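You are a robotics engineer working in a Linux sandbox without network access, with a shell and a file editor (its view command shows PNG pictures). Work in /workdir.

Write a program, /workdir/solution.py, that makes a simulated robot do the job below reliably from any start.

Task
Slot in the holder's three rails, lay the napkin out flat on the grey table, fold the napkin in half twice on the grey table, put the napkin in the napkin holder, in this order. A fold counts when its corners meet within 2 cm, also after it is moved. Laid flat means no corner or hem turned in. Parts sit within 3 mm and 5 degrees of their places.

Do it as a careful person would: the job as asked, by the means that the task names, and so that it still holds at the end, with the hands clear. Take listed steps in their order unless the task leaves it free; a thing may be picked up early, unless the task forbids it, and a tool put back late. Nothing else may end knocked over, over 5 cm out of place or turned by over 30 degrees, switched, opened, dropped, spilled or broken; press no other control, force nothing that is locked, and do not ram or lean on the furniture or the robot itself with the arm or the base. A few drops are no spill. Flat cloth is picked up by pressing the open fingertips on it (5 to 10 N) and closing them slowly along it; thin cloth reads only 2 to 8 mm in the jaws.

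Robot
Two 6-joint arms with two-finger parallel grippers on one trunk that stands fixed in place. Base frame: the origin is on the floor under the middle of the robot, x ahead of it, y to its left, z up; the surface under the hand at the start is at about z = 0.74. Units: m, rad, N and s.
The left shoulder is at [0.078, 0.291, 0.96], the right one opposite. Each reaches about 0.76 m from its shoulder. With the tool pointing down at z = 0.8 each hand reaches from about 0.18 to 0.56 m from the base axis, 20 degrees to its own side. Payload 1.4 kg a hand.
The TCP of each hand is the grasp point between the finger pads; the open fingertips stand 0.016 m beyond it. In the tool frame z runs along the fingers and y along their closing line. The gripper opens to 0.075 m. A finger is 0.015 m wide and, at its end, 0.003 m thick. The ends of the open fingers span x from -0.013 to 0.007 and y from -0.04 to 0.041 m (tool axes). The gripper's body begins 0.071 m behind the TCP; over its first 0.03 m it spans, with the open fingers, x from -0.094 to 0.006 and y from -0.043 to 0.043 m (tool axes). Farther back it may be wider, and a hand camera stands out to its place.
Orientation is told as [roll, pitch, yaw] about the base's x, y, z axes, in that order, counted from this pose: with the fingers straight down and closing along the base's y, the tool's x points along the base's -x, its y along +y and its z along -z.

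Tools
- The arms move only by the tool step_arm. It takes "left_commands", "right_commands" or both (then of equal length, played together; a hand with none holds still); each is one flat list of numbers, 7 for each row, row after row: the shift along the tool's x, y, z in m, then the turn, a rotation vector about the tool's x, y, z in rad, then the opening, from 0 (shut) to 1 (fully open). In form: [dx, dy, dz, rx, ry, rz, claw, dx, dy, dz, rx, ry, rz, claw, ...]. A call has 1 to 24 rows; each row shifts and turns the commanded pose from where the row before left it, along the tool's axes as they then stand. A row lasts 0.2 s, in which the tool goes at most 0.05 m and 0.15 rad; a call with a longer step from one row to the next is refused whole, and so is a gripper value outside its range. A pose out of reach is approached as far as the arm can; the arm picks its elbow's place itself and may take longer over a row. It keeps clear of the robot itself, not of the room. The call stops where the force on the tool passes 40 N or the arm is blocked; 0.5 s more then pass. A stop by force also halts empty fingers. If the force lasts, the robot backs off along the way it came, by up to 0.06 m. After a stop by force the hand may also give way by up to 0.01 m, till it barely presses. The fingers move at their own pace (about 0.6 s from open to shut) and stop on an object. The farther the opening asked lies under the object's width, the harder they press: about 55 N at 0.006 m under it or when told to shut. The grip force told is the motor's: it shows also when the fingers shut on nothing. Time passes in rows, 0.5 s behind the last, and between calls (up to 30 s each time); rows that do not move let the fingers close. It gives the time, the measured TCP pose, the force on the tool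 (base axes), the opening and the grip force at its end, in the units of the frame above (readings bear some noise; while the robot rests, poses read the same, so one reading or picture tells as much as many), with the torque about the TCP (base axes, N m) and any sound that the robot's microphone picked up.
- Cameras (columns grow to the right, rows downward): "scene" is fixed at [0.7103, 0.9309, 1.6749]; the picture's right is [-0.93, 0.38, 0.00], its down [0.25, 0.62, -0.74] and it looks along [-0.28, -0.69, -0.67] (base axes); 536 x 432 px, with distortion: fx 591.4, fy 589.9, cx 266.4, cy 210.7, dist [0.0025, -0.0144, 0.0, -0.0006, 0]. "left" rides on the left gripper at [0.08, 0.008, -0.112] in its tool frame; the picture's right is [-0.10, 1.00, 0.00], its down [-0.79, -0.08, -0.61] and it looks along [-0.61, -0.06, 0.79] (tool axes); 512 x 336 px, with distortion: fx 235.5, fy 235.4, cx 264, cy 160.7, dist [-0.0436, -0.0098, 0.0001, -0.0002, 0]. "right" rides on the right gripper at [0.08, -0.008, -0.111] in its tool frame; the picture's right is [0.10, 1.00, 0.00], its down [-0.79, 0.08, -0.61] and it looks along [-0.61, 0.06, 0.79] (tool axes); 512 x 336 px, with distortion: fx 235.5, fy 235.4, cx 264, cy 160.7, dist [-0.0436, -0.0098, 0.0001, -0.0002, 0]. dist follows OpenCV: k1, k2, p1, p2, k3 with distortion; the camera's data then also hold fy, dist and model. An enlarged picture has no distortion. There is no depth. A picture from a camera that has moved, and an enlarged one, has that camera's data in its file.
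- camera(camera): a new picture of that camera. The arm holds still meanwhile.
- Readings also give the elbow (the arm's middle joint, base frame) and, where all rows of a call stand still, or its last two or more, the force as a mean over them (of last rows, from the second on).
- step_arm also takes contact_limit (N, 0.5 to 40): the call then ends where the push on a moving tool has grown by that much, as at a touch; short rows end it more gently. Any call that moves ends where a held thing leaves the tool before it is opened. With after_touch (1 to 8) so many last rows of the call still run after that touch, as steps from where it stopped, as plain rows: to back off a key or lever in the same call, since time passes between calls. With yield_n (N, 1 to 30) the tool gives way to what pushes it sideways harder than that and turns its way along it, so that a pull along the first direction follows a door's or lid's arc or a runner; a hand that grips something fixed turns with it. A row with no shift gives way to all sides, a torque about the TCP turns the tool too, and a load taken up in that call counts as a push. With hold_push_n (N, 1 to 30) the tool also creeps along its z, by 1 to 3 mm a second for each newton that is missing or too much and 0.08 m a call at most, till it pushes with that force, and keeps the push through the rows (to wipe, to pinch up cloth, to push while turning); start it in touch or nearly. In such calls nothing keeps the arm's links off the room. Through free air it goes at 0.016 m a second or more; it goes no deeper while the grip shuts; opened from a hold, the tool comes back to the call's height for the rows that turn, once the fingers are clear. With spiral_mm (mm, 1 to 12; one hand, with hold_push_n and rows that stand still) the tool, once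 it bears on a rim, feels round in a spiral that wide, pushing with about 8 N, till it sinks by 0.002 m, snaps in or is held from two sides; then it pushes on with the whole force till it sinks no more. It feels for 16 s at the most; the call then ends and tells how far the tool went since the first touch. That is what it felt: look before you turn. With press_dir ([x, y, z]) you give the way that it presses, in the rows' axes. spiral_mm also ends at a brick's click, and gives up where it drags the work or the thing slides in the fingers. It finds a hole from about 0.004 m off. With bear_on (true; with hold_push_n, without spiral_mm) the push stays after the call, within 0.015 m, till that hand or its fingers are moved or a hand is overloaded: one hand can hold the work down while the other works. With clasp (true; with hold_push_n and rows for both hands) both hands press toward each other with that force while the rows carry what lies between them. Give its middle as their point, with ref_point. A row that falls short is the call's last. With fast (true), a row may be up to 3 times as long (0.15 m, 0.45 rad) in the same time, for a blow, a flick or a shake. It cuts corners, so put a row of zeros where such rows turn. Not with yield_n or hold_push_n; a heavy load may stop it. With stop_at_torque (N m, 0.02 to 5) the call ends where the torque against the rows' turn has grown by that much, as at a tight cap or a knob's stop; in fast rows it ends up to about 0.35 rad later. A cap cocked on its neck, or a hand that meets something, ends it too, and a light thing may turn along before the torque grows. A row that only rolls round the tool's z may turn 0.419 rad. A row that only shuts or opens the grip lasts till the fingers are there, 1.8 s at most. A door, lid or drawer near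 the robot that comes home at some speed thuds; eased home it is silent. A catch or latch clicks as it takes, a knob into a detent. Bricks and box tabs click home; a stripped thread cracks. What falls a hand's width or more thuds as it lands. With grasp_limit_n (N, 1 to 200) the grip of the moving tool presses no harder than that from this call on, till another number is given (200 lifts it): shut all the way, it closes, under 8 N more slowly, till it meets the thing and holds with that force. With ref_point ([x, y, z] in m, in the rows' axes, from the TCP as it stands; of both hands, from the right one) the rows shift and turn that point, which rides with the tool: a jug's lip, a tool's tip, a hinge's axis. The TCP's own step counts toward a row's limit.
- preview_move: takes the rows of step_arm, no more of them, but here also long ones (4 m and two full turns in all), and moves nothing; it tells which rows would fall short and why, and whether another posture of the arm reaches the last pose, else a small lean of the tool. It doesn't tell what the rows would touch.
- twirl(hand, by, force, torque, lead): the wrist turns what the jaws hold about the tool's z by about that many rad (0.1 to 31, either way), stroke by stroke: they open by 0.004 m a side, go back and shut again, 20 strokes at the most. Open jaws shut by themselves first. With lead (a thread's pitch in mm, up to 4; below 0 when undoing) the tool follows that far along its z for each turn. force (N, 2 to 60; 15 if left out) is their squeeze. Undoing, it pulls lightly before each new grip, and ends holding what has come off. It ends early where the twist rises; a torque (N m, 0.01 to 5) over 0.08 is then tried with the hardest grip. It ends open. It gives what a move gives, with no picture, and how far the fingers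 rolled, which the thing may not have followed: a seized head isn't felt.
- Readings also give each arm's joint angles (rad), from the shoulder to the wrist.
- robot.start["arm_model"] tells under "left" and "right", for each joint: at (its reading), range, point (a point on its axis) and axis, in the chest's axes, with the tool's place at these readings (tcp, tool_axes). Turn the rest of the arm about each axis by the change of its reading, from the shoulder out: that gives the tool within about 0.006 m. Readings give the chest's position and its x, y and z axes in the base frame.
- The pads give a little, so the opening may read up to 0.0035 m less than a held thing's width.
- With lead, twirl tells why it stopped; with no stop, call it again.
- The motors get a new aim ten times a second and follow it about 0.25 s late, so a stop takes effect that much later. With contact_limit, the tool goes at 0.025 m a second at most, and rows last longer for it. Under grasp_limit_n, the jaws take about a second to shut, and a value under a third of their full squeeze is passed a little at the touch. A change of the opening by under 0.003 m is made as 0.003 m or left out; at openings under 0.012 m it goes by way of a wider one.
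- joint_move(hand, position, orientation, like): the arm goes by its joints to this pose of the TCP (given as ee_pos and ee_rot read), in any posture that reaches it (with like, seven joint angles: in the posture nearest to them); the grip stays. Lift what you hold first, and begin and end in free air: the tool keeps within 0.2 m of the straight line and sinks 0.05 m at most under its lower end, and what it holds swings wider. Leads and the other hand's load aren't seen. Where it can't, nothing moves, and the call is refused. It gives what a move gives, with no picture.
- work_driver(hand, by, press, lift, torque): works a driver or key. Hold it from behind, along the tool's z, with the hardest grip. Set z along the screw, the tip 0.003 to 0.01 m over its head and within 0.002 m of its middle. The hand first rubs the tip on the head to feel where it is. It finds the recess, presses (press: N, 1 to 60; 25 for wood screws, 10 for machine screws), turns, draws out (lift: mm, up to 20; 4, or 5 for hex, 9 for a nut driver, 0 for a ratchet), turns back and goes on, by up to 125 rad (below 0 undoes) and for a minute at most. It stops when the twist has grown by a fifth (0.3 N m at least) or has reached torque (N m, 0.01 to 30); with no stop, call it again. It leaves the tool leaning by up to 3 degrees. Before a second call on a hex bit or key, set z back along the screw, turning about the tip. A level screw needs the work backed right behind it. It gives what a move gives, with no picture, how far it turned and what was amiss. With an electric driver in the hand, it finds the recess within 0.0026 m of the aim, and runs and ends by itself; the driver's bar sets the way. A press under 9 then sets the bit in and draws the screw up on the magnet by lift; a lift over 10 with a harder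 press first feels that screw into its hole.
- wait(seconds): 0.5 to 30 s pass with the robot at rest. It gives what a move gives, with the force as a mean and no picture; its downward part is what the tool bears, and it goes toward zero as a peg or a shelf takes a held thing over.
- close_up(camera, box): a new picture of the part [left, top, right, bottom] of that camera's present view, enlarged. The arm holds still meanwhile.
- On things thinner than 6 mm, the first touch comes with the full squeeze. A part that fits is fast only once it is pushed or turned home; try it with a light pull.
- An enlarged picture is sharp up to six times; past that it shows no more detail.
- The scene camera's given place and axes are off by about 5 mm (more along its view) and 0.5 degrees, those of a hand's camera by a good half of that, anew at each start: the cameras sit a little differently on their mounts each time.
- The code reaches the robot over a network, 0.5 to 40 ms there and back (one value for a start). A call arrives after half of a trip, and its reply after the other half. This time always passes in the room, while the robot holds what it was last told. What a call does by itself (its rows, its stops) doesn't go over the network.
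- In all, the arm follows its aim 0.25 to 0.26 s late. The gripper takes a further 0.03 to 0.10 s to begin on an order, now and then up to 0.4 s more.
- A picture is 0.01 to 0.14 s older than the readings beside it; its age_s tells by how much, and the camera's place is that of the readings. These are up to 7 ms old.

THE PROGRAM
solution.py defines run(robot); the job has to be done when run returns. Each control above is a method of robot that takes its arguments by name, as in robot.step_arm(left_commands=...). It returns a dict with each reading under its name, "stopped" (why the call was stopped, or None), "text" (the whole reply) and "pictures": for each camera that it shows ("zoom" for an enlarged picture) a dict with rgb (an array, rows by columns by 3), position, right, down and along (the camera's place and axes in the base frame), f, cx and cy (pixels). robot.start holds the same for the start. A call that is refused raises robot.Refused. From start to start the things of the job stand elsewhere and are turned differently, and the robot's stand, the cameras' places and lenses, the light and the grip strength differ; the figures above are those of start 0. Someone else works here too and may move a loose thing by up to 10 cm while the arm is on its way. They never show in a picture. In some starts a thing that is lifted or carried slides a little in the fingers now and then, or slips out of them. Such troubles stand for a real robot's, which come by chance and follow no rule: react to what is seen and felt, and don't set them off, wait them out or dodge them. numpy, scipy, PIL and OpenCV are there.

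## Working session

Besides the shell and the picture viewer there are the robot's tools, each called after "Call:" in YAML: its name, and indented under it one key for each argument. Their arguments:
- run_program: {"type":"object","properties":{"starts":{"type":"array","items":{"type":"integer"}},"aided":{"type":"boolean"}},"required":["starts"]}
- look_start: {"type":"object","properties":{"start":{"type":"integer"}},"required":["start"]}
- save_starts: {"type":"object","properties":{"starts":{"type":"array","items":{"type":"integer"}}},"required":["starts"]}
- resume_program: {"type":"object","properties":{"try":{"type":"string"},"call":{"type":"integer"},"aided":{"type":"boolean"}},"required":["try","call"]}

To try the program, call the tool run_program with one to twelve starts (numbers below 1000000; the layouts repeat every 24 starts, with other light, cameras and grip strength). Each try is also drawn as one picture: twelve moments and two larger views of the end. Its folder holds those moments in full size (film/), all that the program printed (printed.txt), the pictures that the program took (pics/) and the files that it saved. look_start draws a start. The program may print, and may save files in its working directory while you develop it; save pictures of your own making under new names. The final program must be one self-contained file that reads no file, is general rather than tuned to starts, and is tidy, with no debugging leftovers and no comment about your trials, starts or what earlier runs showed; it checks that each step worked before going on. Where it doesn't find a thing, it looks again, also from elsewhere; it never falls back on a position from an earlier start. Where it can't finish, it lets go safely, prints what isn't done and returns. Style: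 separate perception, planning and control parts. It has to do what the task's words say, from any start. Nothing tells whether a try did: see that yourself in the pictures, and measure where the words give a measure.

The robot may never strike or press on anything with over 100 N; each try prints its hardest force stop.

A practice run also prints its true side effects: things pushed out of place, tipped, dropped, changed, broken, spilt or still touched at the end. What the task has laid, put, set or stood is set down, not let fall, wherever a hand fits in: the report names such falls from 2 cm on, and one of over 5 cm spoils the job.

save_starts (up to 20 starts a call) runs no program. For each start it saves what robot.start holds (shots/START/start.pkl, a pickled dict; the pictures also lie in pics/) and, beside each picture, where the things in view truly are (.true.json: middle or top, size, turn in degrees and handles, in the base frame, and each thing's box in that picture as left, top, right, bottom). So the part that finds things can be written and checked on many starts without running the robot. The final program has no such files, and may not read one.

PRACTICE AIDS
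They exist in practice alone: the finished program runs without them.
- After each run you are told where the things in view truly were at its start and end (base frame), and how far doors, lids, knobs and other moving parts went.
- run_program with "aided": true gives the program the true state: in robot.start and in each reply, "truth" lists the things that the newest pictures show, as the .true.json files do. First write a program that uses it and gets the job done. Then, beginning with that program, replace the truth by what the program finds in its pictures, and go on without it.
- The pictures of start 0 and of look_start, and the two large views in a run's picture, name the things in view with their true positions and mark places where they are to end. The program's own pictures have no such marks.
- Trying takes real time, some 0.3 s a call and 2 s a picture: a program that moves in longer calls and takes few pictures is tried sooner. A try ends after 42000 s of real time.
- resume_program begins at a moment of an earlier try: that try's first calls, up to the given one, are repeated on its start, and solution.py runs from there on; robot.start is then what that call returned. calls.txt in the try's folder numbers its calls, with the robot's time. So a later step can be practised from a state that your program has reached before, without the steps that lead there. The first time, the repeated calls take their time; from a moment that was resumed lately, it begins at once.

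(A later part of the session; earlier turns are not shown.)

```bash
cd /workdir && cat parts/p78* parts/p45*
```

```text
class Folder:
    """Folds the napkin in half twice, and puts it in the holder. Each step gives the sheet that it leaves, or None."""

    RIDGE_OPENING, INSET = 0.045, 0.018

    def __init__(self, bench):
        self.bench, self.rig, self.hands = bench, bench.rig, ClothHands(bench)
        self.crease, self.holds = None, {}
        self.tilts = {self.rig.left: 0.002, self.rig.right: -0.02}

    def find_corner(self, arm, sheet, corner, hover, z=TABLE_Z + 0.001):
        """The frame of one of the sheet's corners, as the camera sees it from close by. None if it is not there."""
        self.bench.travel({arm: hover}, JAW_TRAVEL)
        DEV['tag'] = 'corner'  #DEV
        points = sheet.outline_in(Sight(self.rig.look(arm.name), z))
        points = points[np.linalg.norm(points - sheet.at(*corner), axis=1) < 0.1]
        seen = sheet.fitted(points, 1e-4) if len(points) > 70 else None
        if seen: log('  corner', arm.name, corner, len(points), ((seen.at(*corner) - sheet.at(*corner)) @ sheet.frame.R * 1000).round(1), round(seen.frame.yaw - sheet.frame.yaw, 3))  #DEV
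        if seen is None or np.linalg.norm((points - seen.at(*corner))[:, :2], axis=1).min() > 0.015:
            return None
        return Pose(seen.at(*corner), seen.frame.R)

    def bring_to(self, sheet, place, slack, turn):
        """Slides the sheet to a place, if it lies farther from it than slack or is turned by more than turn."""
        for _ in range(6):
            if sheet is None or norm(sheet.frame.p - place.p) < slack and abs(wrap(sheet.frame.yaw - place.yaw)) < turn:
                return sheet
            step = flat_pose(place.p, sheet.frame.yaw + np.clip(wrap(place.yaw - sheet.frame.yaw), -1.2, 1.2))
            spots = [sheet.frame.p] + sorted((sheet.at(u, v) for u in (-0.4, 0.4) for v in (-0.4, 0.4)), key=lambda spot: norm(spot - place.p))
            if not self.hands.slide(spots, step @ sheet.frame.inverse()):
                return None
            sheet = self.bench.check_sheet(step, sheet.half)
        return None

    def find_middle(self, arm, sheet, pose):
        """Where the middle line ends on this arm's side: it looks at both corners, with the hand standing as in pose.

        The sheet's x runs across the middle line. Gives None if it sees neither corner."""
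        side = np.sign((sheet.frame.inverse() @ pose.p)[1])
        seen = self.bench.look_over(arm, sheet, tool_yaw(pose), TABLE_Z + 0.002)
        if seen is None:
            return None
        for run in (0.13, 0.1, 0.07, 0.04, 0.0):
            raised = carry_pose(pose @ FINGERTIP + (0.1 - 0.3 * run) * UP, tool_yaw(pose), np.clip(pose.R[:, 2] @ direction(tool_yaw(pose)), -0.3, 0.3))
            hovers = {end: arm.chain.solve(raised.shifted(end * run * sheet.frame.R[:, 0]))[0] for end in (-1, 1)}
            if all(arm.chain.off_stand(q) > 0.035 for q in hovers.values()):
                break
        corners = {end: self.find_corner(arm, seen, (end, side), arm.chain.forward(q)) for end, q in hovers.items()}
        found = [corner.p - end * HALF_SIDE * seen.frame.R[:, 0] for end, corner in corners.items() if corner is not None]
        return np.mean(found, axis=0) if found else None

    def lay(self, crease):
        """Lifts the pinched line and draws it down to its place. The right hand lets go of it. Tells whether the left one keeps it."""
        rig, right = self.rig, self.rig.right
        paths = [crease.path(arm) for arm in self.bench.arms]
        for speed, *parts in zip((0.02, 0.015), *paths):
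            rig.move(*[dict(zip(self.bench.arms, map(Way, poses))) for poses in zip(*parts)], speed=speed)
            if len(self.hands.holding()) < 2:
                return False
        rig.settle(self.bench.arms, 0.003)
        zoom(rig, 'z-laid', crease.end @ [0.08, 0, 0]); log('  widths', [a.width for a in self.bench.arms])  #DEV
        rig.move({right: Way(opening=0.018)}, *[{right: Way(crease.station(right, *where))} for where in
                                                ((-0.007, 0.012), (-0.025, 0.02, 0.2), (-0.02, 0.08, 0.1))], speed=0.012)
        return bool(self.hands.holding())

    def ridge_pose(self, arm, sheet):
        """The pinch at this arm's end of the middle line, or None."""
        bench, inset = self.bench, -self.INSET * arm.side * sheet.frame.R[:, 1]
        outside = pinch_pose(arm, sheet.at(0, arm.side) + inset, heading(inset), 0.0, bench.holder)[0]
        bench.rest([] if self.hands.holding() else [self.rig.other(arm)])
        middle = None if outside is None else self.find_middle(arm, sheet, outside)
        if middle is None:
            return None
        return pinch_pose(arm, middle + inset, sheet.frame.yaw - np.pi / 2, 0.0, bench.holder, 0.25 - 0.05 * arm.side)[0]

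    def pinch_ridge(self, sheet):
        """Pinches up both ends of the middle line. Tells whether both hands hold it in a single pleat."""
        for _ in range(3):
            poses = {arm: self.ridge_pose(arm, sheet) for arm in self.bench.arms if arm not in self.hands.holding()}
            log('FOLD', {a.name: p and (p @ FINGERTIP).round(3).tolist() + [round(tool_yaw(p), 2), round(float(np.arccos(-p.R[2, 2])), 2), round(self.tilts[a], 3)] for a, p in poses.items()})  #DEV
            if None in poses.values():
                break
            self.bench.travel({arm: hovering(pose) for arm, pose in poses.items()}, self.RIDGE_OPENING)
            for arm in self.hands.pinch({arm: tilted(pose, self.tilts[arm]) for arm, pose in poses.items()}, self.RIDGE_OPENING, within=0.0025):
                self.tilts[arm] += np.clip(4 * self.hands.drifts.get(arm, 0.0), -0.015, 0.015)
            for arm in [arm for arm in self.hands.holding() if arm.width > 0.004]:
                self.hands.unpinch([arm], self.RIDGE_OPENING)
            if len(self.hands.holding()) == 2:
                return True
        for arm in self.hands.holding():
            self.hands.unpinch([arm], self.RIDGE_OPENING)
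        return False

    def halve(self, sheet):
        """Pinches up the middle line, lifts that, and lays both halves down behind it."""
        if not self.pinch_ridge(sheet):
            return None
        zoom(self.rig, 'z-pinched', sheet.frame.p)  #DEV
        place = half_place(self.bench.holder)
        self.crease = CreasePoses(*self.bench.arms, place)
        return Sheet(place, HALVED) if self.lay(self.crease) else None

    def hand_over(self, sheet, crease):
        """The left hand lays its end of the crease on a finger of the right one, which runs up to that end and takes it.

        Gives the frame of the sheet's near open corner as each arm has it, or None."""
        rig, (left, right) = self.rig, self.bench.arms
        own = Pose(sheet.at(-1, 1), sheet.frame.R)

        def under(x, back=0.0, z=0.008, opening=0.04):
            return own @ HemPoses.holding([x, HemPoses.HOLD[1] - back, z], 0.0, opening).turned(3 * (x - 0.035) * UP, [x, HemPoses.HOLD[1], z])

        rig.go(left, crease.station(left, 0.002, 0.035, -0.4), speed=0.012, settle=0.004)
        self.bench.travel({right: under(0.085, 0.06, 0.05)}, 0.04)
        DEV['tag'] = 'before'; rig.look('right'); hem_shot(rig, {left: own}, 'before')  #DEV
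        rig.go(right, under(0.08, 0.04), speed=0.02, settle=0.003)
        rig.go(right, under(0.08), speed=0.012, free=False)
        rig.move({left: Way(crease.station(left, 0.0, 0.028, -0.3))}, {left: Way(opening=0.018)},
                 *[{left: Way(crease.station(left, *where, -0.4).shifted(-out * own.R[:, 0]))} for out, *where in
                   ((0.0, -0.004, 0.028), (0.0, -0.018, 0.034), (0.03, -0.015, 0.08), (0.03, 0.06, 0.09))], speed=0.012, free=False)
        rig.go(right, under(HemPoses.HOLD[0]), speed=0.012, free=False, settle=0.004)
        DEV['tag'] = 'trace'  #DEV
        end = outer_corner(rig.look("right"), own @ Pose(-HALF_SIDE * LEFT), -1, 0.018, 0.06)
        end = -0.012 if end is None else np.clip(end[0], -0.03, 0.01)
        log('  depth right', end)  #DEV
        x = HemPoses.HOLD[0] + min(end, 0.0)
        rig.move({right: Way(under(x))}, {right: Way(under(x, opening=0.0), 0.0)}, {right: Way()}, speed=0.009, free=False)
        self.holds[right] = np.array([x - end, 0.03, 0.0])
        corner = self.find_corner(left, sheet, (-1, 1), own @ carry_pose([0.02, -0.03, 0.08], -0.9), TABLE_Z + 0.002)
        return {left: Pose(corner.p, own.R), right: own @ Pose(end * AHEAD)} if corner is not None and self.hands.holding() else None

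    def take_hem(self, frames):
        """Lifts the end of the crease, and takes the hem's corner with the left hand. Tells whether both hands hold."""
        rig, (left, right), grip = self.rig, self.bench.arms, HemPoses.GRIP

        def tracing(tip, roll=0.0, opening=JAW_TRAVEL):
            return {left: Way(frames[left] @ HemPoses.tracing(tip, roll, opening), opening)}

        def lifting(height, raised):
            return {right: Way(frames[right] @ HemPoses.holding([self.holds[right][0], HemPoses.HOLD[1] + 0.004, height], raised))}

        rig.move(tracing([-0.025, -0.05, 0.06], 0.3) | lifting(0.045, 1.0), tracing([-0.022, -0.118, 0.03], 0.4),
                 tracing([-0.02, -0.122, 0.014], 0.4), speed=0.02, settle=0.003)
        hem_shot(rig, frames, 'ready'); rig.look('left')  #DEV
        rig.move(tracing([0.03, -0.122, 0.012], 0.35), tracing([0.032, -0.085, 0.013], 0.2), tracing(grip) | lifting(0.03, 0.6), speed=0.012, free=False)
        hem_shot(rig, frames, 'at'); rig.look('left')  #DEV
        self.holds[left] = at_height(grip, 0.0)
        rig.move(tracing(grip + 0.003 * UP, 0.0, 0.0), {left: Way()}, speed=0.009, free=False)
        hem_shot(rig, frames, 'aside')  #DEV
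        return len(self.hands.holding()) == 2

    def follow(self, turn, stations, speed):
        """Takes the held hem through these stations. Tells whether both hands keep it."""
        self.rig.move(*[{arm: Way(turn.pose(arm, *station)) for arm in self.bench.arms} for station in stations], speed=speed, free=False)
        hem_shot(self.rig, turn.corners, f'at{stations[-1][1]}')  #DEV
        return len(self.hands.holding()) == 2

    def hang(self, turn):
        """Lifts the sheet by the held hem, and levels that till the sheet hangs straight. Tells whether both hands keep it."""
        right, stations = self.rig.right, HemTurn.RISE
        for _ in range(4):
            if not self.follow(turn, stations, 0.02):
                return False
            self.rig.settle(self.bench.arms, 0.003)
            low = outer_corner(self.rig.look("right"), turn.corners[right] @ Pose(-0.09 * AHEAD), -1, 0.03, 0.1)
            log('  hang', low, turn.slope)  #DEV
            if low is None or abs(low[1]) < 0.012:
                break
            turn.slope, stations = turn.slope - 0.55 * low[1], stations[-1:]
        return True

    def turn_hem(self, frames):
        """Hangs the sheet up, lays its free half down, and brings the held half back over that.

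        Each hand aims at the corner that it sees under its own. Gives the quarter's place, or None if a hand lost the hem."""
        rig, arms = self.rig, self.bench.arms
        turn = HemTurn(frames[rig.right], self.holds)
        if not self.hang(turn):
            return None
        for speed, stations, reach in HemTurn.DOWN:
            if not self.follow(turn, stations, speed):
                return None
            if reach:
                turn.aim({arm: outer_corner(rig.look(arm.name), turn.corners[arm], arm.side, 0.002, reach) for arm in arms})
        rig.settle(arms, 0.003)
        hem_shot(rig, turn.corners, 'land')  #DEV
        rig.move({arm: Way(turn.leaving(arm, 0.0, JAW_TRAVEL), JAW_TRAVEL) for arm in arms}, speed=0.009, free=False)
        rig.move({arm: Way(turn.leaving(arm, 0.06, 0.04), 0.04) for arm in arms}, speed=0.012, free=False)
        self.hands.withdraw(arms)
        hem_shot(rig, turn.corners, 'left')  #DEV
        return turn.place

    def quarter(self, sheet):
        """Brings the near end of the halved napkin onto the far one. The quarter's x points from its last crease to its hems."""
        frames = self.hand_over(sheet, self.crease)
        place = self.turn_hem(frames) if frames and self.take_hem(frames) else None
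        if place is None:
            return None
        self.bench.rest([self.rig.right])
        return self.bench.check_quarter(place, -1.0)

    def scoop(self, crease):
        """Takes a crease, whose x points into the cloth, by its faces with the left hand. Tells whether that holds it.

        One finger rests on the table like a dustpan, and the right hand slides the napkin up it. That rolls the crease over,
        so the finger runs along under it before the jaws shut."""
        rig, (left, right), inward, press = self.rig, self.bench.arms, crease.R[:, 0], -6.0 * UP

        def pan(y, z, opening=0.04, x=-0.011):
            return crease @ scoop_pose([x, y, z], 0.0, np.pi, opening)

        end = pinch_pose(right, crease @ [0.04, 0.02, 0.0], crease.yaw + np.pi, 1.1, self.bench.holder, 0.4)[0]
        if end is None:
            return False
        begin = end.shifted(0.04 * inward)
        self.bench.travel({left: pan(0.04, 0.07, x=-0.025), right: hovering(begin)}, 0.04)
        rig.move({left: Way(pan(0.04, 0.012)), right: Way(begin.shifted(0.015 * UP), 0.06)}, speed=0.025, settle=0.003)
        self.hands.rock(self.hands.touch_down({right: begin}))
        rig.go(left, pan(0.04, -0.004), push=-4.0 * UP, speed=0.006, free=False)
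        rig.go(right, right.goal.shifted(-0.05 * inward), push=press, speed=0.008, free=False)
        rig.move({left: Way(pan(0.04, 0.01)), right: Way(right.pose, push=press)}, {left: Way(pan(-0.025, 0.01))}, speed=0.009, free=False)
        DEV['tag'] = 'under'; rig.look("left"); hem_shot(rig, {left: crease}, 'under')  #DEV
        rig.move({left: Way(pan(0.0, 0.01))}, {left: Way(pan(0.0, 0.012, 0.0), 0.0)}, {left: Way()}, speed=0.009, free=False)
        log('  scooped', left.width)  #DEV
        self.hands.withdraw([right] if self.hands.holding() else [left, right])
        return bool(self.hands.holding())

    def tow_in(self, arm):
        """Draws the held crease over the right rail, and lays it down before the left one."""
        inside = self.bench.holder @ flat_pose([0.0, 0.0, BASE_TOP], -np.pi / 2)

        def station(x, z, lean, opening=0.0):
            return {arm: Way(inside @ scoop_pose([x, -0.009, z], 0.0, np.pi, opening, lean), opening)}

        self.rig.move(station(0.2, 0.066, 0.85), speed=0.015); zoom(self.rig, 'z-tow', inside @ [.25, 0, 0])  #DEV
        self.rig.move(station(0.2, 0.066, 0.85), station(0.11, 0.066, 0.7), station(0.05, 0.06, 0.6), station(-0.04, 0.028, 0.6),
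                      station(-0.052, 0.014, 0.55), speed=0.015, settle=0.003)
        zoom(self.rig, 'z-laid', inside.p)  #DEV
        self.rig.move(station(-0.068, 0.014, 0.3, 0.03), station(-0.085, 0.028, 0.1, 0.04), station(-0.085, 0.08, 0.1, 0.04), speed=0.012, free=False)

    def check_inside(self, arm):
        """The quarter, if it lies neatly between the rails; else None."""
        self.bench.look_at_holder(arm)
        inside = self.bench.holder @ flat_pose([0.0, 0.0, BASE_TOP], -np.pi / 2)
        sheet = self.bench.check_quarter(inside, 0.3)
        zoom(self.rig, 'z-inside', inside.p, .15)  #DEV
        return sheet if sheet is not None and np.abs(inside.inverse() @ sheet.frame.p)[:2].max() < 0.035 else None

    def put_in_holder(self, sheet):
        """Turns the quarter's last crease to the holder, scoops it up and draws it in."""
        bench, arm = self.bench, self.rig.left
        for _ in range(4):
            bench.look_at_holder(arm)
            beside = flat_pose(bench.holder @ [-0.015, -0.35, 0.0], bench.holder.yaw - 1.5)
            sheet = self.bring_to(sheet, beside, 0.03, 0.15)
            if sheet is None:
                return None
            seen = bench.look_over(arm, sheet, -0.7, TABLE_Z + 0.008)
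            if seen is not None and self.scoop(flat_pose(seen.at(-1, 0), seen.frame.yaw)):
                self.tow_in(arm)
                return self.check_inside(arm)
            sheet = bench.check_sheet(sheet.frame, QUARTERED)
        return None


# =============================================================================
# Planning: the folds
# =============================================================================

HALF_SIDE = NAPKIN_SIDE / 2
AHEAD, LEFT = direction(0.0), direction(np.pi / 2)


def half_place(holder):
    """Where the halved napkin is to lie for both hands to reach its near end: x runs along it, y from its crease to its hems."""
    corner = [0.39, min(holder.p[1] - np.interp(holder.p[0], (0.45, 0.49), (0.205, 0.17)), 0.02), TABLE_Z]
    return flat_pose(corner, -0.55) @ Pose([HALF_SIDE, -HALF_SIDE / 2, 0.0])


class CreasePoses:
    """The poses of hands that hold the first crease, on its way from the pinched line to its place.

    The frames' x point at the hems. BITE is how far the cloth reaches up between the fingers."""

    BITE = 0.02

    def __init__(self, left, right, place):
        self.end = place @ flat_pose([0.0, -HALF_SIDE / 2, 0.0], np.pi / 2)
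        self.line = flat_pose(at_height((left.tip + right.tip) / 2, TABLE_Z + 0.012), heading(left.tip - right.tip) - np.pi / 2)
        self.holds = {arm: self.line.inverse() @ tip_pose(at_height(arm.tip, (arm.goal @ FINGERTIP)[2]), arm.pose.R) for arm in (left, right)}

    def station(self, arm, back, height, tilt=0.5):
        """The hand so far before the end and so high, its fingers pointing at the hems by as near to tilt as they can."""
        poses = [self.end @ Pose([self.BITE + back, 0.0, height], rot([0.0, -each, 0.0])) @ self.holds[arm]
                 for each in sorted(np.arange(-4, 12) * 0.1, key=lambda other: abs(other - tilt))]
        return next((pose for pose in poses if can_hold(arm, pose)), poses[0])

    def path(self, arm):
        """Up till both halves hang free, and then back and down so that they trail."""
        free = HALF_SIDE - 0.028
        top = self.station(arm, free + 0.12, free + 0.042)
        return ([arching(self.line @ self.holds[arm], top, part, up) for part, up in ((0.0, 0.35), (0.15, 0.7), (0.4, 1.0), (0.7, 1.0), (1.0, 1.0))],
                [self.station(arm, *where) for where in ((free - 0.03, free - 0.015), (0.012, 0.025), (-0.003, 0.012))])


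def scoop_pose(lower_tip, way, roll, opening, lean=1.04):
    """A hand that points this way with one finger over the other, as flat as the table lets it.

    At no roll the camera is on its left, and roll takes it down."""
    axes = tool_axes(way - np.pi / 2 + roll, lean * direction(way))
    return tip_pose(np.asarray(lower_tip) + (opening / 2 + 0.002) * np.sign(axes[2, 1]) * axes[:, 1], axes)


class HemPoses:
    """The hands' poses for the second fold, in the frame of the halved napkin's near open corner.

    The right hand takes the crease near its end and lifts it. The left one puts a finger under the raised hem,
    runs along it to the corner and takes both layers by their faces."""

    HOLD, GRIP = np.array([0.044, 0.026 - HALF_SIDE, 0.0]), np.array([0.03, -0.042, 0.012])

    @staticmethod
    def holding(tip, raised=0.0, opening=0.0):
        """The right hand at the crease; raised, from 0 to 1, tips the end of the crease up."""
        return scoop_pose(tip, np.pi / 2 + 0.15, -0.3 * raised, opening, 1.04 + 0.16 * raised)

    @staticmethod
    def tracing(tip, roll=0.0, opening=JAW_TRAVEL):
        """The left hand at the hem; roll keeps it clear of the other hand and of the stand."""
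        return scoop_pose(tip, -0.5 - 0.15 * roll, roll, opening)


class HemTurn:
    """The way of the held hem in the second fold: up, away from the robot while the free half trails, and back over that half.

    corners has, for each hand, the frame of the lower corner that its own is to meet, and holds where its fingertip lies from its own.
    A station is x, height, pitch and the part of the way gone to those frames. DOWN lists legs: a speed, stations, and how far
    from their places the corners are then looked for. slope is how much higher the left hand holds the hanging sheet."""

    RISE = ((0.03, 0.1, 0.4, 0.0), (0.0, 0.22, 0.7, 0.4), (-0.11, 0.32, 0.7))
    DOWN = ((0.015, ((0.02, 0.275, 0.7), (0.12, 0.21, 0.6), (0.17, 0.16, 0.5), (0.13, 0.12, 0.4)), 0.08),
            (0.012, ((0.08, 0.065, 0.1),), 0.045),
            (0.012, ((0.03, 0.012, 0.0),), 0.0))
    DEPTH = 0.036

    def __init__(self, frame, holds):
        self.holds, self.slope = holds, 0.015
        sides = {arm: Pose(((frame.inverse() @ arm.goal @ FINGERTIP)[1] - hold[1]) * LEFT) for arm, hold in holds.items()}
        self.begins = {arm: frame @ side for arm, side in sides.items()}
        self.corners = {arm: flat_pose(frame.p + [0.02, -0.015, 0.0], -0.3) @ side for arm, side in sides.items()}

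    @property
    def place(self):
        one, other = self.corners.values()
        return one.toward(other, 0.5) @ flat_pose([HALF_SIDE / 2, 0.0, 0.0], np.pi)

    def aim(self, seen):
        """Moves the frames to where the corners were seen. One that was not seen goes with the other."""
        log('  lower', {a.name: None if s is None else (s[:2] * 1000).round() for a, s in seen.items()})  #DEV
        found = [shift for shift in seen.values() if shift is not None]
        mean = np.mean(found or [np.zeros(3)], axis=0)
        for arm, shift in seen.items():
            self.corners[arm] @= Pose(mean if shift is None else mean + np.clip(shift - mean, -0.015 * AHEAD, 0.015 * AHEAD))

    def pose(self, arm, x, height, pitch, part=1.0, opening=0.0):
        """A hand that holds the hem from its side; pitch points the cloth down."""
        own, other = self.corners[arm], next(corner for each, corner in self.corners.items() if each is not arm)
        depth, y, _ = self.holds[arm]
        height += arm.side * np.interp(height, (0.1, 0.2), (0.0, self.slope / 2))
        tip = [x + (own.inverse() @ other.p)[0] * abs(y) / HALF_SIDE, y, height] + (depth - self.DEPTH) * rot(2 * pitch * LEFT) @ AHEAD
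        hand = (HemPoses.tracing if arm.side > 0 else HemPoses.holding)(tip, 0.0, opening)
        return self.begins[arm].toward(own, part) @ hand.turned(pitch * LEFT, tip)

    def leaving(self, arm, aside, opening):
        return self.pose(arm, 0.03 - aside / 8, 0.011, 0.0, 1.0, opening).shifted(aside * arm.side * self.corners[arm].R[:, 1])
```

```bash
cd /workdir && cat ly.py && python ly.py '114_*' | cut -c1-260 | head -90
```

```text
import sys,glob,re,ast,numpy as np
# per stage: layers 2,3,4 (bottom to top of the quarter) relative to layer 1, in the sheet frame
for g in sys.argv[1:]:
  for d in sorted(glob.glob('runs/'+g)):
    o=None; out=[]; n4=0; laid=0
    LL=open(d+'/log.txt').readlines()
    for i,l in enumerate(LL):
        if l.startswith('SHEET') and o is not None: m=re.findall(r'\[([^\]]*)\]',l); out.append('{'+'x'.join(m[1].replace('.','').split())+' r'+m[2].split()[0][:-1]+'}') if m[2].split() else 0
        if l.startswith(('  scooped','  far')): out.append(' '.join(l.split()))
        if l.startswith(('ERROR','HALT','Traceback')): out.append(l[:80])
        if not l.startswith('NAPKIN'): continue
        nx=[x for x in LL[i:i+4] if x.startswith('SHEET')]; qy=float(nx[0].split(']')[1].split()[0]) if nx else -1.53
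        tag=l.split()[1]; c=np.array(ast.literal_eval(l[l.index('[['):l.index(']]')+2]))[:,:2].astype(float)
        def fr(y): return c[o]@np.array([[np.cos(y),-np.sin(y)],[np.sin(y),np.cos(y)]])
        f=lambda v:','.join(str(int(round(x))) for x in v)
        mx=int(np.linalg.norm(c[:,None]-c[None],axis=-1).max())
        if tag=='z-pinched':
            far=np.argsort(c[:,1])[:2]; near=np.argsort(c[:,1])[2:]; far=far[np.argsort(c[far,0])]; near=near[np.argsort(c[near,0])]; o=[far[0],far[1],near[1],near[0]]; n4=laid=0
            out.append('\n  pinch L%d R%d'%(np.linalg.norm(c[o[2]]-c[o[3]]),np.linalg.norm(c[o[0]]-c[o[1]])))
        elif o is None: continue
        elif tag in('z-before','z-ready','z-mid','check2') or tag=='z-laid' and not laid: p=fr(-.55); out.append(f'{tag[2:]} F{f(p[1]-p[0])} N{f(p[2]-p[3])}'); laid=1
        elif tag in('check4','under','z-tow','z-shut'):
            p=(fr(np.pi-.3 if not n4 else qy)*[1,-1])[[1,0,3,2]]; out.append(('\n    ' if tag in('check4',) and not n4 else '')+f'{tag} '+' '.join(f(q-p[0]) for q in p[1:])+f' ={mx}'); n4+=1
    print(d[5:],' | '.join(out))
114_start167 
  pinch L291 R290 | laid F3,-2 N8,2 | before F2,-2 N8,2 | ready F3,-2 N8,2 | 
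    check4 10,-6 10,-11 9,-15 =17 | {168x179 r15} | {321x217 r107} | {268x326 r197} | {330x274 r194} | {330x308 r99} | {328x314 r109} | {330x315 r242} | {330x317 r241} | {330x314 r252} | {330x283 r71} | {330x281 r129} | {330x281 r138} | {330x272 r218} | {330x2
114_start168 
  pinch L291 R290 | laid F20,17 N12,1 | before F19,17 N12,3 | ready F19,17 N11,2 | 
    check4 -13,-20 -5,-3 -27,0 =27 | {164x168 r7} | {317x256 r152}
114_start169 
  pinch L297 R294 | laid F-11,4 N-4,0 | before F-11,4 N-2,0 | ready F-11,4 N-3,-1 | 
    check4 22,-9 10,-4 13,-6 =24 | {174x172 r9} | {312x267 r124} | {301x217 r51} | {254x305 r91} | {214x332 r103} | {272x332 r162} | {327x324 r213} | {330x292 r211} | {330x300 r223} | {330x316 r270} | {330x312 r274} | {330x311 r274} | {329x287 r228} | {204x269
  pinch L292 R282 | laid F-29,-5 N-6,-1 | before F-28,-6 N-6,-1 | ready F-28,-6 N-7,-2 | 
    check4 41,4 17,16 25,13 =41 | {173x170 r10} | {305x280 r147} | {300x229 r82} | {247x224 r22} | {276x216 r33} | {276x217 r37} | {276x217 r37} | {259x266 r44} | {327x250 r38} | {218x316 r82} | {256x312 r43} | {327x326 r20} | {275x328 r20}
114_start170 
  pinch L289 R293 | laid F-5,8 N-5,2 | before F-6,7 N-5,2 | ready F-5,8 N-5,0 | 
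    check4 9,-5 -5,-2 -1,-2 =14 | {169x167 r7} | check4 9,-5 -3,-2 1,-3 =12 | {171x168 r5} | check4 9,-5 -2,-4 3,-5 =11 | {171x168 r5} | check4 8,-4 -1,-3 2,-3 =10 | {170x167 r5} | check4 9,-5 -2,-4 3,-4 =11 | {170x167 r5} | scooped 0.0028 | z-tow 10,-3 1,-4 6
114_start171 
  pinch L296 R295 | laid F-4,2 N-2,0 | before F-4,2 N-2,0 | ready F-4,3 N-1,0 | 
    check4 12,-4 9,-1 9,-2 =13 | {174x166 r8} | check4 13,-4 9,-1 9,-2 =13 | {144x164 r5} | {310x324 r189} | {306x246 r82} | {311x193 r32} | {261x224 r56} | {277x201 r30} | {270x237 r74} | {274x228 r72} | {243x291 r94} | {300x311 r105} | {267x311 r148} | {330x
114_start172 
  pinch L295 R287 | laid F-7,9 N-4,-1 | before F-7,9 N-4,-1 | ready F-7,9 N-4,-1 | 
    check4 17,-14 11,-5 12,-5 =21 | {177x170 r6} | {318x305 r174} | {308x194 r31} | {302x200 r45} | {286x256 r77} | {323x288 r56} | {261x327 r16} | {330x328 r8} | {330x328 r8} | {284x333 r6} | {331x332 r6} | 
  pinch L295 R297 | laid F-4,1 N-1,2 | before F-5,2 N-2,1 | ready F-3,2 N-2,1 | 
    check4 13,-5 9,0 9,-1 =14 | {176x165 r7} | check4 14,-4 9,1 9,0 =14 | {167x169 r6} | check4 14,-4 10,1 10,1 =14 | {171x167 r5} | scooped 0.0029 | z-tow 13,-2 9,2 7,2 =13 | check4 7,-3 5,2 1,4 =9 | {170x160 r6}
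114_start173 
  pinch L295 R293 | laid F8,-6 N1,6 | before F7,-5 N3,7 | ready F7,-4 N2,6 | 
    check4 6,-7 -9,-3 -9,-1 =16 | {167x169 r9} | check4 7,-6 -3,-5 -8,-6 =14 | {162x168 r7} | check4 8,-7 -1,-6 -2,-4 =10 | {164x167 r7} | scooped 0.0026 | z-tow 8,-5 5,-4 7,-2 =9 | check4 5,-5 5,-6 3,-4 =7 | {166x163 r5}
114_start174 
  pinch L293 R264 | laid F-3,23 N-1,13 | before F-3,22 N-1,13 | ready F-3,23 N-3,14 | 
    check4 18,-51 -13,-3 -1,3 =56 | {173x181 r9} | check4 17,-52 -11,-5 2,2 =55 | {155x182 r12} | check4 18,-51 -8,-6 6,1 =53 | {154x181 r11} | check4 18,-50 -9,-5 6,2 =53 | {154x180 r13} | scooped 0.0028 | z-tow 26,-48 -9,-5 6,3 =55 | check4 15,-47 -12,-5 3,-
  pinch L285 R286 | laid F5,-3 N21,16 | before F4,-3 N21,15 | {331x192 r25} | {202x310 r80} | {330x305 r74} | {330x305 r72} | {330x299 r78} | {327x311 r234} | {328x288 r169} | {330x319 r243}
114_start175 
  pinch L293 R288 | laid F3,7 N-2,3 | before F2,6 N0,5 | ready F3,7 N0,2 | 
    check4 6,-10 7,-4 4,-5 =12 | {174x166 r7} | check4 7,-10 8,-3 10,-9 =13 | {160x167 r7} | check4 7,-9 8,-4 11,-9 =14 | {159x166 r7} | check4 7,-10 8,-5 12,-12 =16 | {160x165 r7} | check4 7,-10 8,-5 12,-12 =16 | {160x166 r6} | scooped 0.0028 | z-tow 9,-8 9,-
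114_start176 
  pinch L294 R295 | laid F4,1 N7,2 | before F5,2 N6,2 | ready F5,1 N7,2 | 
    check4 8,-10 4,5 -3,7 =20 | {168x173 r7} | {308x281 r109} | {253x281 r133} | {230x294 r109} | {290x229 r66} | {253x271 r100} | {330x273 r96} | {271x273 r111} | {278x274 r140} | {238x270 r42} | {329x271 r24} | {321x272 r35} | {329x268 r29} | {255x282 r31} |
114_start177 
  pinch L296 R293 | laid F-1,5 N-10,11 | before F-1,5 N-11,10 | ready F-1,5 N-12,10 | 
    check4 6,-7 -8,5 -6,6 =18 | {166x168 r6} | check4 7,-7 -7,2 -4,3 =17 | {170x167 r8} | check4 7,-7 -7,2 -4,3 =16 | {168x166 r10} | check4 7,-7 -7,2 -3,2 =16 | {168x168 r10} | scooped 0.0026 | z-tow 7,-6 -3,3 1,3 =13 | check4 2,-5 -4,4 -4,4 =10 | {166x163 r8
114_start178 
  pinch L274 R288 | laid F14,13 N5,22 | before F14,13 N4,22 | ready F15,12 N4,14 | 
    check4 7,-20 14,0 14,-25 =29 | {174x180 r19} | {311x242 r126} | {306x191 r38} | {241x203 r43}
```

```bash
cd /workdir && cat parts/p42* parts/p40* && grep -n "def \|^class " parts/p10* parts/p20*
```

```text
def tip_pose(tip, axes):
    """The tool's pose that has its fingertips at this point."""
    return Pose(np.asarray(tip, float) - axes @ FINGERTIP, axes)


def outward(arm, point):
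    return direction(heading(np.asarray(point) - arm.chain.base))


def carry_pose(tip, yaw, lean=0.0):
    """The fingers leaning by so much about their closing line, away from the camera's side."""
    return tip_pose(tip, tool_axes(yaw, lean * direction(yaw)))


def arms_apart(joints):
    """The gap between two arms at these joint angles."""
    return balls_apart(*(arm.chain.body(q) for arm, q in joints.items()))


def clearance(poses):
    return arms_apart({arm: arm.chain.solve(pose)[0] for arm, pose in poses.items()})


def route_clearance(joints, stages):
    """The least gap between the arms, or one and the stand, on swings through stages of joint angles."""
    gaps = []
    for stage in stages:
        for part in np.linspace(0.1, 1, 10):
            now = {arm: q + part * (stage.get(arm, q) - q) for arm, q in joints.items()}
            gaps += [arms_apart(now)] + [arm.chain.off_stand(now[arm]) + 0.013 for arm in stage]
        joints = {**joints, **stage}
    return min(gaps)


def plan_route(joints, goals, idle):
    """Stages of poses that take the arms from these joint angles to their goals, clear of the robot. Idle arms may make way."""
    singly = [{arm: pose} for arm, pose in goals.items()]
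    aside = {arm: rest_pose(arm) for arm in joints if arm in goals or arm in idle}
    halfway = {arm: arm.chain.forward((joints[arm] + arm.chain.solve(pose)[0]) / 2) for arm, pose in goals.items()}
    routes = [[goals], singly, singly[::-1]]
    routes += [[{arm: pose.shifted([out, 0.0, 0.0]) for arm, pose in halfway.items()}, goals] for out in (0.05, 0.1)]
    routes += [[{arm: pose}, goals] for arm, pose in aside.items()] + [[aside, goals]]
    best = (-np.inf, None)
    for route in routes:
        gap = route_clearance(joints, [{arm: arm.chain.solve(pose)[0] for arm, pose in stage.items()} for stage in route])
        best = (gap, route) if gap > best[0] + 0.003 else best
        if gap > 0.025:
            break
    if best[0] < .025 or best[1] is not routes[0]: log(f'  ROUTE gap {best[0]:.3f}', [i for i, r in enumerate(routes) if r is best[1]], [[a.name for a in s] for s in best[1]])  #DEV
    return best[1]


def off_holder(arm, q, holder):
    """How far the hand, but for its fingertips, keeps from the holder."""
    balls = np.delete(arm.chain.body(q)[9:], 8, axis=0)
    return min(off_box(balls, holder, (BASE_HALF, BASE_HALF, POST_TOP)), balls_apart(balls, np.c_[holder @ PEARLS, [0.011] * 4]))


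def can_hold(arm, pose):
    """Whether the arm reaches this pose clear of the stand."""
    q, reached = arm.chain.solve(pose)
    return reached and arm.chain.off_stand(q) > 0.018


def arching(begin, end, part, up):
    """The pose that has gone part of the way from one pose to another, and up of the way in height."""
    pose = begin.toward(end, part)
    return Pose(at_height(pose.p, begin.toward(end, up).p[2]), pose.R)


def can_pinch(arm, pose, holder):
    """Whether the arm reaches this low pose with something to spare, clear of the stand and the holder."""
    wrist = pose @ [-0.044, 0.0, -0.185] - arm.chain.base
    if norm(wrist[:2]) > 0.55 or abs(wrap(tool_yaw(pose) - heading(wrist))) > 2.0:
        return False
    q, reached = arm.chain.solve(pose.shifted(0.008 * outward(arm, pose.p)))
    return reached and arm.chain.off_stand(q) > 0.022 and off_holder(arm, q, holder) > 0.003


def pinch_pose(arm, point, yaw, swerve, holder, lean=0.0):
    """A reachable pose with both fingertips level at this point, turned from yaw by swerve at most, and its cost.

    It leans by lean or more, if it can."""
    turns = np.arange(-int(swerve / 0.13), int(swerve / 0.13) + 1) * 0.13
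    for cost, turn, lean in sorted((abs(turn) + 0.8 * abs(part - lean), turn, part) for turn in turns
                                   for part in np.arange(-6, 7) * 0.1):
        pose = carry_pose(point, yaw + turn, lean)
        if can_pinch(arm, pose, holder):
            return pose, cost
    return None, np.inf


def view_pose(arm, target, yaw, height, slant=0.31):
    """A reachable pose from which the arm's camera, about so high, sees the target clear of the fingers."""
    sight = unit([-0.3, 0.0, 0.95])
    for back in np.arange(0.0, 0.4, 0.03):
        for lift in (height, height - 0.03, height - 0.06):
            eye = target + lift * (UP - slant * direction(yaw)) - back * outward(arm, target)
            eye[0] = max(eye[0], NEAREST_X)
            axes = tool_axes(yaw)
            turn = np.cross(axes @ sight, unit(target - eye))
            axes = rot(unit(turn) * np.arcsin(norm(turn))) @ axes
            pose = Pose(eye - axes @ arm.mount.p, axes)
            q, reached = arm.chain.solve(pose)
            if reached and pose.p[0] > NEAREST_X and pose.p[2] > TABLE_Z + 0.1 and arm.chain.off_stand(q) > 0.02:
                return pose
    return None


def rest_pose(arm, swing=0.0):
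    """A pose out of the way, with the arm swung so much farther to its side."""
    return carry_pose([0.29 + 0.1 * swing ** 2, 0.42 * arm.side, 0.94 - 0.025 * swing], 0.0).turned(swing * arm.side * UP, arm.chain.base)


def out_of_sight(arm, eye, points):
    """The rest pose in which the arm hides the fewest of these points from the eye."""
    rays = (points - eye) / np.linalg.norm(points - eye, axis=1, keepdims=True)

    def hidden(pose):
        balls = arm.chain.body(arm.chain.solve(pose)[0])
        return (np.linalg.norm(np.cross(rays[:, None], balls[:, :3] - eye), axis=-1) < balls[:, 3] + 0.025).any(axis=1).sum()

    return min((rest_pose(arm, swing) for swing in (0.0, 0.3, 0.6, 0.9, 1.2)), key=hidden)


def tool_yaw(pose):
    """The yaw that tool_axes takes for this pose, lean aside."""
    lean = np.cross(-UP, pose.R[:, 2])
    upright = rot(-unit(lean) * np.arccos(np.clip(-pose.R[2, 2], -1, 1))) @ pose.R
    return heading(-upright[:, 0])


# =============================================================================
# Planning: what the arms can reach
# =============================================================================

def balls_apart(one, two):
    """The gap between two sets of balls, each with rows of x, y, z and radius."""
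    return float((np.linalg.norm(one[:, None, :3] - two[None, :, :3], axis=-1) - one[:, None, 3] - two[None, :, 3]).min())


def off_box(balls, frame, half):
    """How far balls keep from a box, given by the pose of its middle and its half sizes."""
    return float((np.linalg.norm(np.maximum(np.abs(frame.inverse() @ balls[:, :3]) - half, 0), axis=1) - balls[:, 3]).min())


class Chain:
    """One arm's kinematics, from the robot's arm model. Works on the six joints that move."""

    MOVING = [0, 1, 3, 4, 5, 6]
    MARGIN = np.array([0.05, 0.06, 0.05, 0.05, 0.05, 0.08])
    LEAST_BEND = 0.25
    HAND = np.array([[-0.044, 0, -0.125, 0.036], [0.085, 0, -0.122, 0.018], [0.03, 0, -0.122, 0.018],
                     [-0.003, 0, -0.005, 0.022], [-0.012, 0, -0.045, 0.032]]
                    + [[x, y, -0.085, 0.024] for x in (-0.074, -0.016) for y in (-0.026, 0.026)])

    def __init__(self, model, chest):
        self.zero = np.array(model["at"])[self.MOVING]
        self.points = chest @ np.array(model["point"])[self.MOVING]
        self.axes = np.array([unit(a) for a in np.array(model["axis"])[self.MOVING]]) @ chest.R.T
        self.tool = chest @ Pose(model["tcp"], Rotation.from_matrix(np.array(model["tool_axes"]).T).as_matrix())
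        self.low, self.high = (np.array(model["range"])[self.MOVING].T + [self.MARGIN, -self.MARGIN])
        upper, fore = unit(self.points[2] - self.points[1]), unit(self.points[3] - self.points[2])
        self.low[2] = self.zero[2] - np.arccos(upper @ fore) + self.LEAST_BEND
        self.base = self.points[0]

    def frames(self, q):
        """The tool's pose, and each joint's axis and a point on it."""
        R, p, axes, points = np.eye(3), np.zeros(3), [], []
        for axis, point, angle in zip(self.axes, self.points, q - self.zero):
            axes.append(R @ axis)
            points.append(R @ point + p)
            R = R @ rot(axis * angle)
            p = points[-1] - R @ point
        return Pose(p, R) @ self.tool, np.array(axes), np.array(points)

    def forward(self, q):
        return self.frames(q)[0]

    def jacobian(self, q, point=(0.0, 0.0, 0.0)):
        """The tool's pose, and how the joints shift this point of it and turn it."""
        tool, axes, points = self.frames(q)
        return tool, np.vstack([np.cross(axes, tool @ point - points).T, axes.T])

    def body(self, q):
        """Balls that cover the arm, from the shoulder to the fingers and the camera: rows of x, y, z and radius."""
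        tool, axes, joints = self.frames(q)
        links = np.vstack([np.linspace(joints[1], joints[2], 6), np.linspace(joints[2], joints[3], 7)[1:],
                           joints[4] + 0.015 * axes[4], joints[5]])
        return np.vstack([np.c_[links, np.full(len(links), 0.038)], np.c_[tool @ self.HAND[:, :3], self.HAND[:, 3]]])

    def off_stand(self, q):
        """How far the hand keeps from the robot's stand, its shelf and its mast, and from its own upper arm."""
        balls = self.body(q)
        return min(off_box(balls[9:], Pose([0.0, 0.0, STAND_Z]), (STAND_FRONT, 1.0, STAND_HALF)),
                   off_box(balls[9:], Pose(), (0.035, 0.035, 2.0)), balls_apart(balls[:5], balls[14:]) - 0.008)

    def offset_by(self, offsets):
        """This chain for joints that truly stand so much beyond their readings."""
        other = copy.copy(self)
        other.zero = self.zero - offsets
        return other

    def solve(self, pose, q=None):
        """The joint angles for a pose, and whether they reach it. If not, the fingertips' place comes before the axes."""
        watch()  #DEV
        tip = pose @ FINGERTIP
        if q is None:
            side, out = self.axes[0, 2], heading(pose @ [-0.044, 0, -0.166] - self.base)
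            roll = wrap(heading(pose.R[:, 1]) - np.pi / 2 - out)
            q = np.array([side * out, 0.5, 1.6, 0.8, np.pi / 2, -side * roll])
        q = np.clip(q, self.low, self.high)
        aim = pose.R
        for count in range(34):
            tool, slopes = self.jacobian(q, FINGERTIP)
            aim = tool.R if count == 28 else aim
            error = np.r_[tip - tool @ FINGERTIP, rotvec(aim @ tool.R.T)]
            if norm(error) < 1e-4:
                break
            weights = np.r_[[1.0] * 3, [0.1 if count < 4 else 0.03] * 3]
            slopes, pull, free = slopes * weights[:, None], error * weights, np.ones(6, bool)
            for _ in range(3):
                step = np.linalg.solve((slopes * free).T @ (slopes * free) + 5e-5 * np.eye(6), (slopes * free).T @ pull)
                stuck = (q <= self.low) & (step < 0) | (q >= self.high) & (step > 0)
                if not stuck.any():
                    break
                free &= ~stuck
            room = np.where(step > 0, self.high - q, q - self.low) + 1e-4
            step *= min(1.0, (np.minimum(room + (room < 2e-4), 0.4) / np.maximum(np.abs(step), 1e-9)).min())
            q = np.clip(q + step * (0.5 if 10 < count < 28 else 1.0), self.low, self.high)
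        return q, norm(error[:3]) < 1e-3 and norm(rotvec(pose.R @ tool.R.T)) < 4e-3

    def nearest(self, pose):
        """The reachable pose that is nearest to this one."""
        return self.forward(self.solve(pose)[0])

    def reaches(self, pose):
        return self.solve(pose)[1]
parts/p10_geometry.py:11:def unit(v):
parts/p10_geometry.py:16:def norm(v):
parts/p10_geometry.py:20:def rot(vector):
parts/p10_geometry.py:24:def rotvec(matrix):
parts/p10_geometry.py:30:def heading(v):
parts/p10_geometry.py:34:def direction(angle):
parts/p10_geometry.py:38:def wrap(angle, period=2 * np.pi):
parts/p10_geometry.py:42:def at_height(point, z):
parts/p10_geometry.py:46:def box_corners(middle, half):
parts/p10_geometry.py:50:class Pose:
parts/p10_geometry.py:53:    def __init__(self, p=(0.0, 0.0, 0.0), R=None):
parts/p10_geometry.py:57:    def __matmul__(self, other):
parts/p10_geometry.py:62:    def inverse(self):
parts/p10_geometry.py:65:    def shifted(self, shift):
parts/p10_geometry.py:68:    def turned(self, vector, pivot=None):
parts/p10_geometry.py:73:    def toward(self, other, part):
parts/p10_geometry.py:76:    def error_to(self, other):
parts/p10_geometry.py:80:    def gap(self, other):
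parts/p10_geometry.py:85:    def yaw(self):
parts/p10_geometry.py:89:def flat_pose(point, yaw):
parts/p10_geometry.py:93:def tool_axes(yaw, lean=(0.0, 0.0)):
parts/p20_view.py:7:class View:
parts/p20_view.py:10:    def __init__(self, picture, grey=None):
parts/p20_view.py:27:    def mark_fingers(self, tool, width):
parts/p20_view.py:33:    def mark_hulls(self, frame, parts, margin):
parts/p20_view.py:44:    def mark_balls(self, balls):
parts/p20_view.py:53:    def table_colour(self, red, blue):
parts/p20_view.py:68:    def placed(self, pose):
parts/p20_view.py:74:    def faces(self, points, cosine):
parts/p20_view.py:78:    def project(self, points):
parts/p20_view.py:88:    def rays(self, pixels):
parts/p20_view.py:96:    def on_level(self, pixels, z):
parts/p20_view.py:100:    def shows(self, pixels, margin=1):
parts/p20_view.py:103:    def sample(self, image, pixels):
parts/p20_view.py:111:    def purple(self):
parts/p20_view.py:115:    def gold(self):
parts/p20_view.py:119:    def brass(self):
parts/p20_view.py:124:    def glitter(self):
parts/p20_view.py:128:    def copper(self):
parts/p20_view.py:132:class Chart:
parts/p20_view.py:135:    def __init__(self, low, high, cell):
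parts/p20_view.py:139:    def points(self, z):
parts/p20_view.py:142:    def point(self, index, z):
parts/p20_view.py:146:    def index(self, points):
parts/p20_view.py:149:    def draw(self, view, image, z):
parts/p20_view.py:153:def find_steps(view, image, points, along, toward, reach, least):
parts/p20_view.py:173:def fit_edges(view, frame, points, found, normal, guess, slack, pivot, scale):
parts/p20_view.py:178:    def pose_of(v):
parts/p20_view.py:181:    def misfit(v):
```

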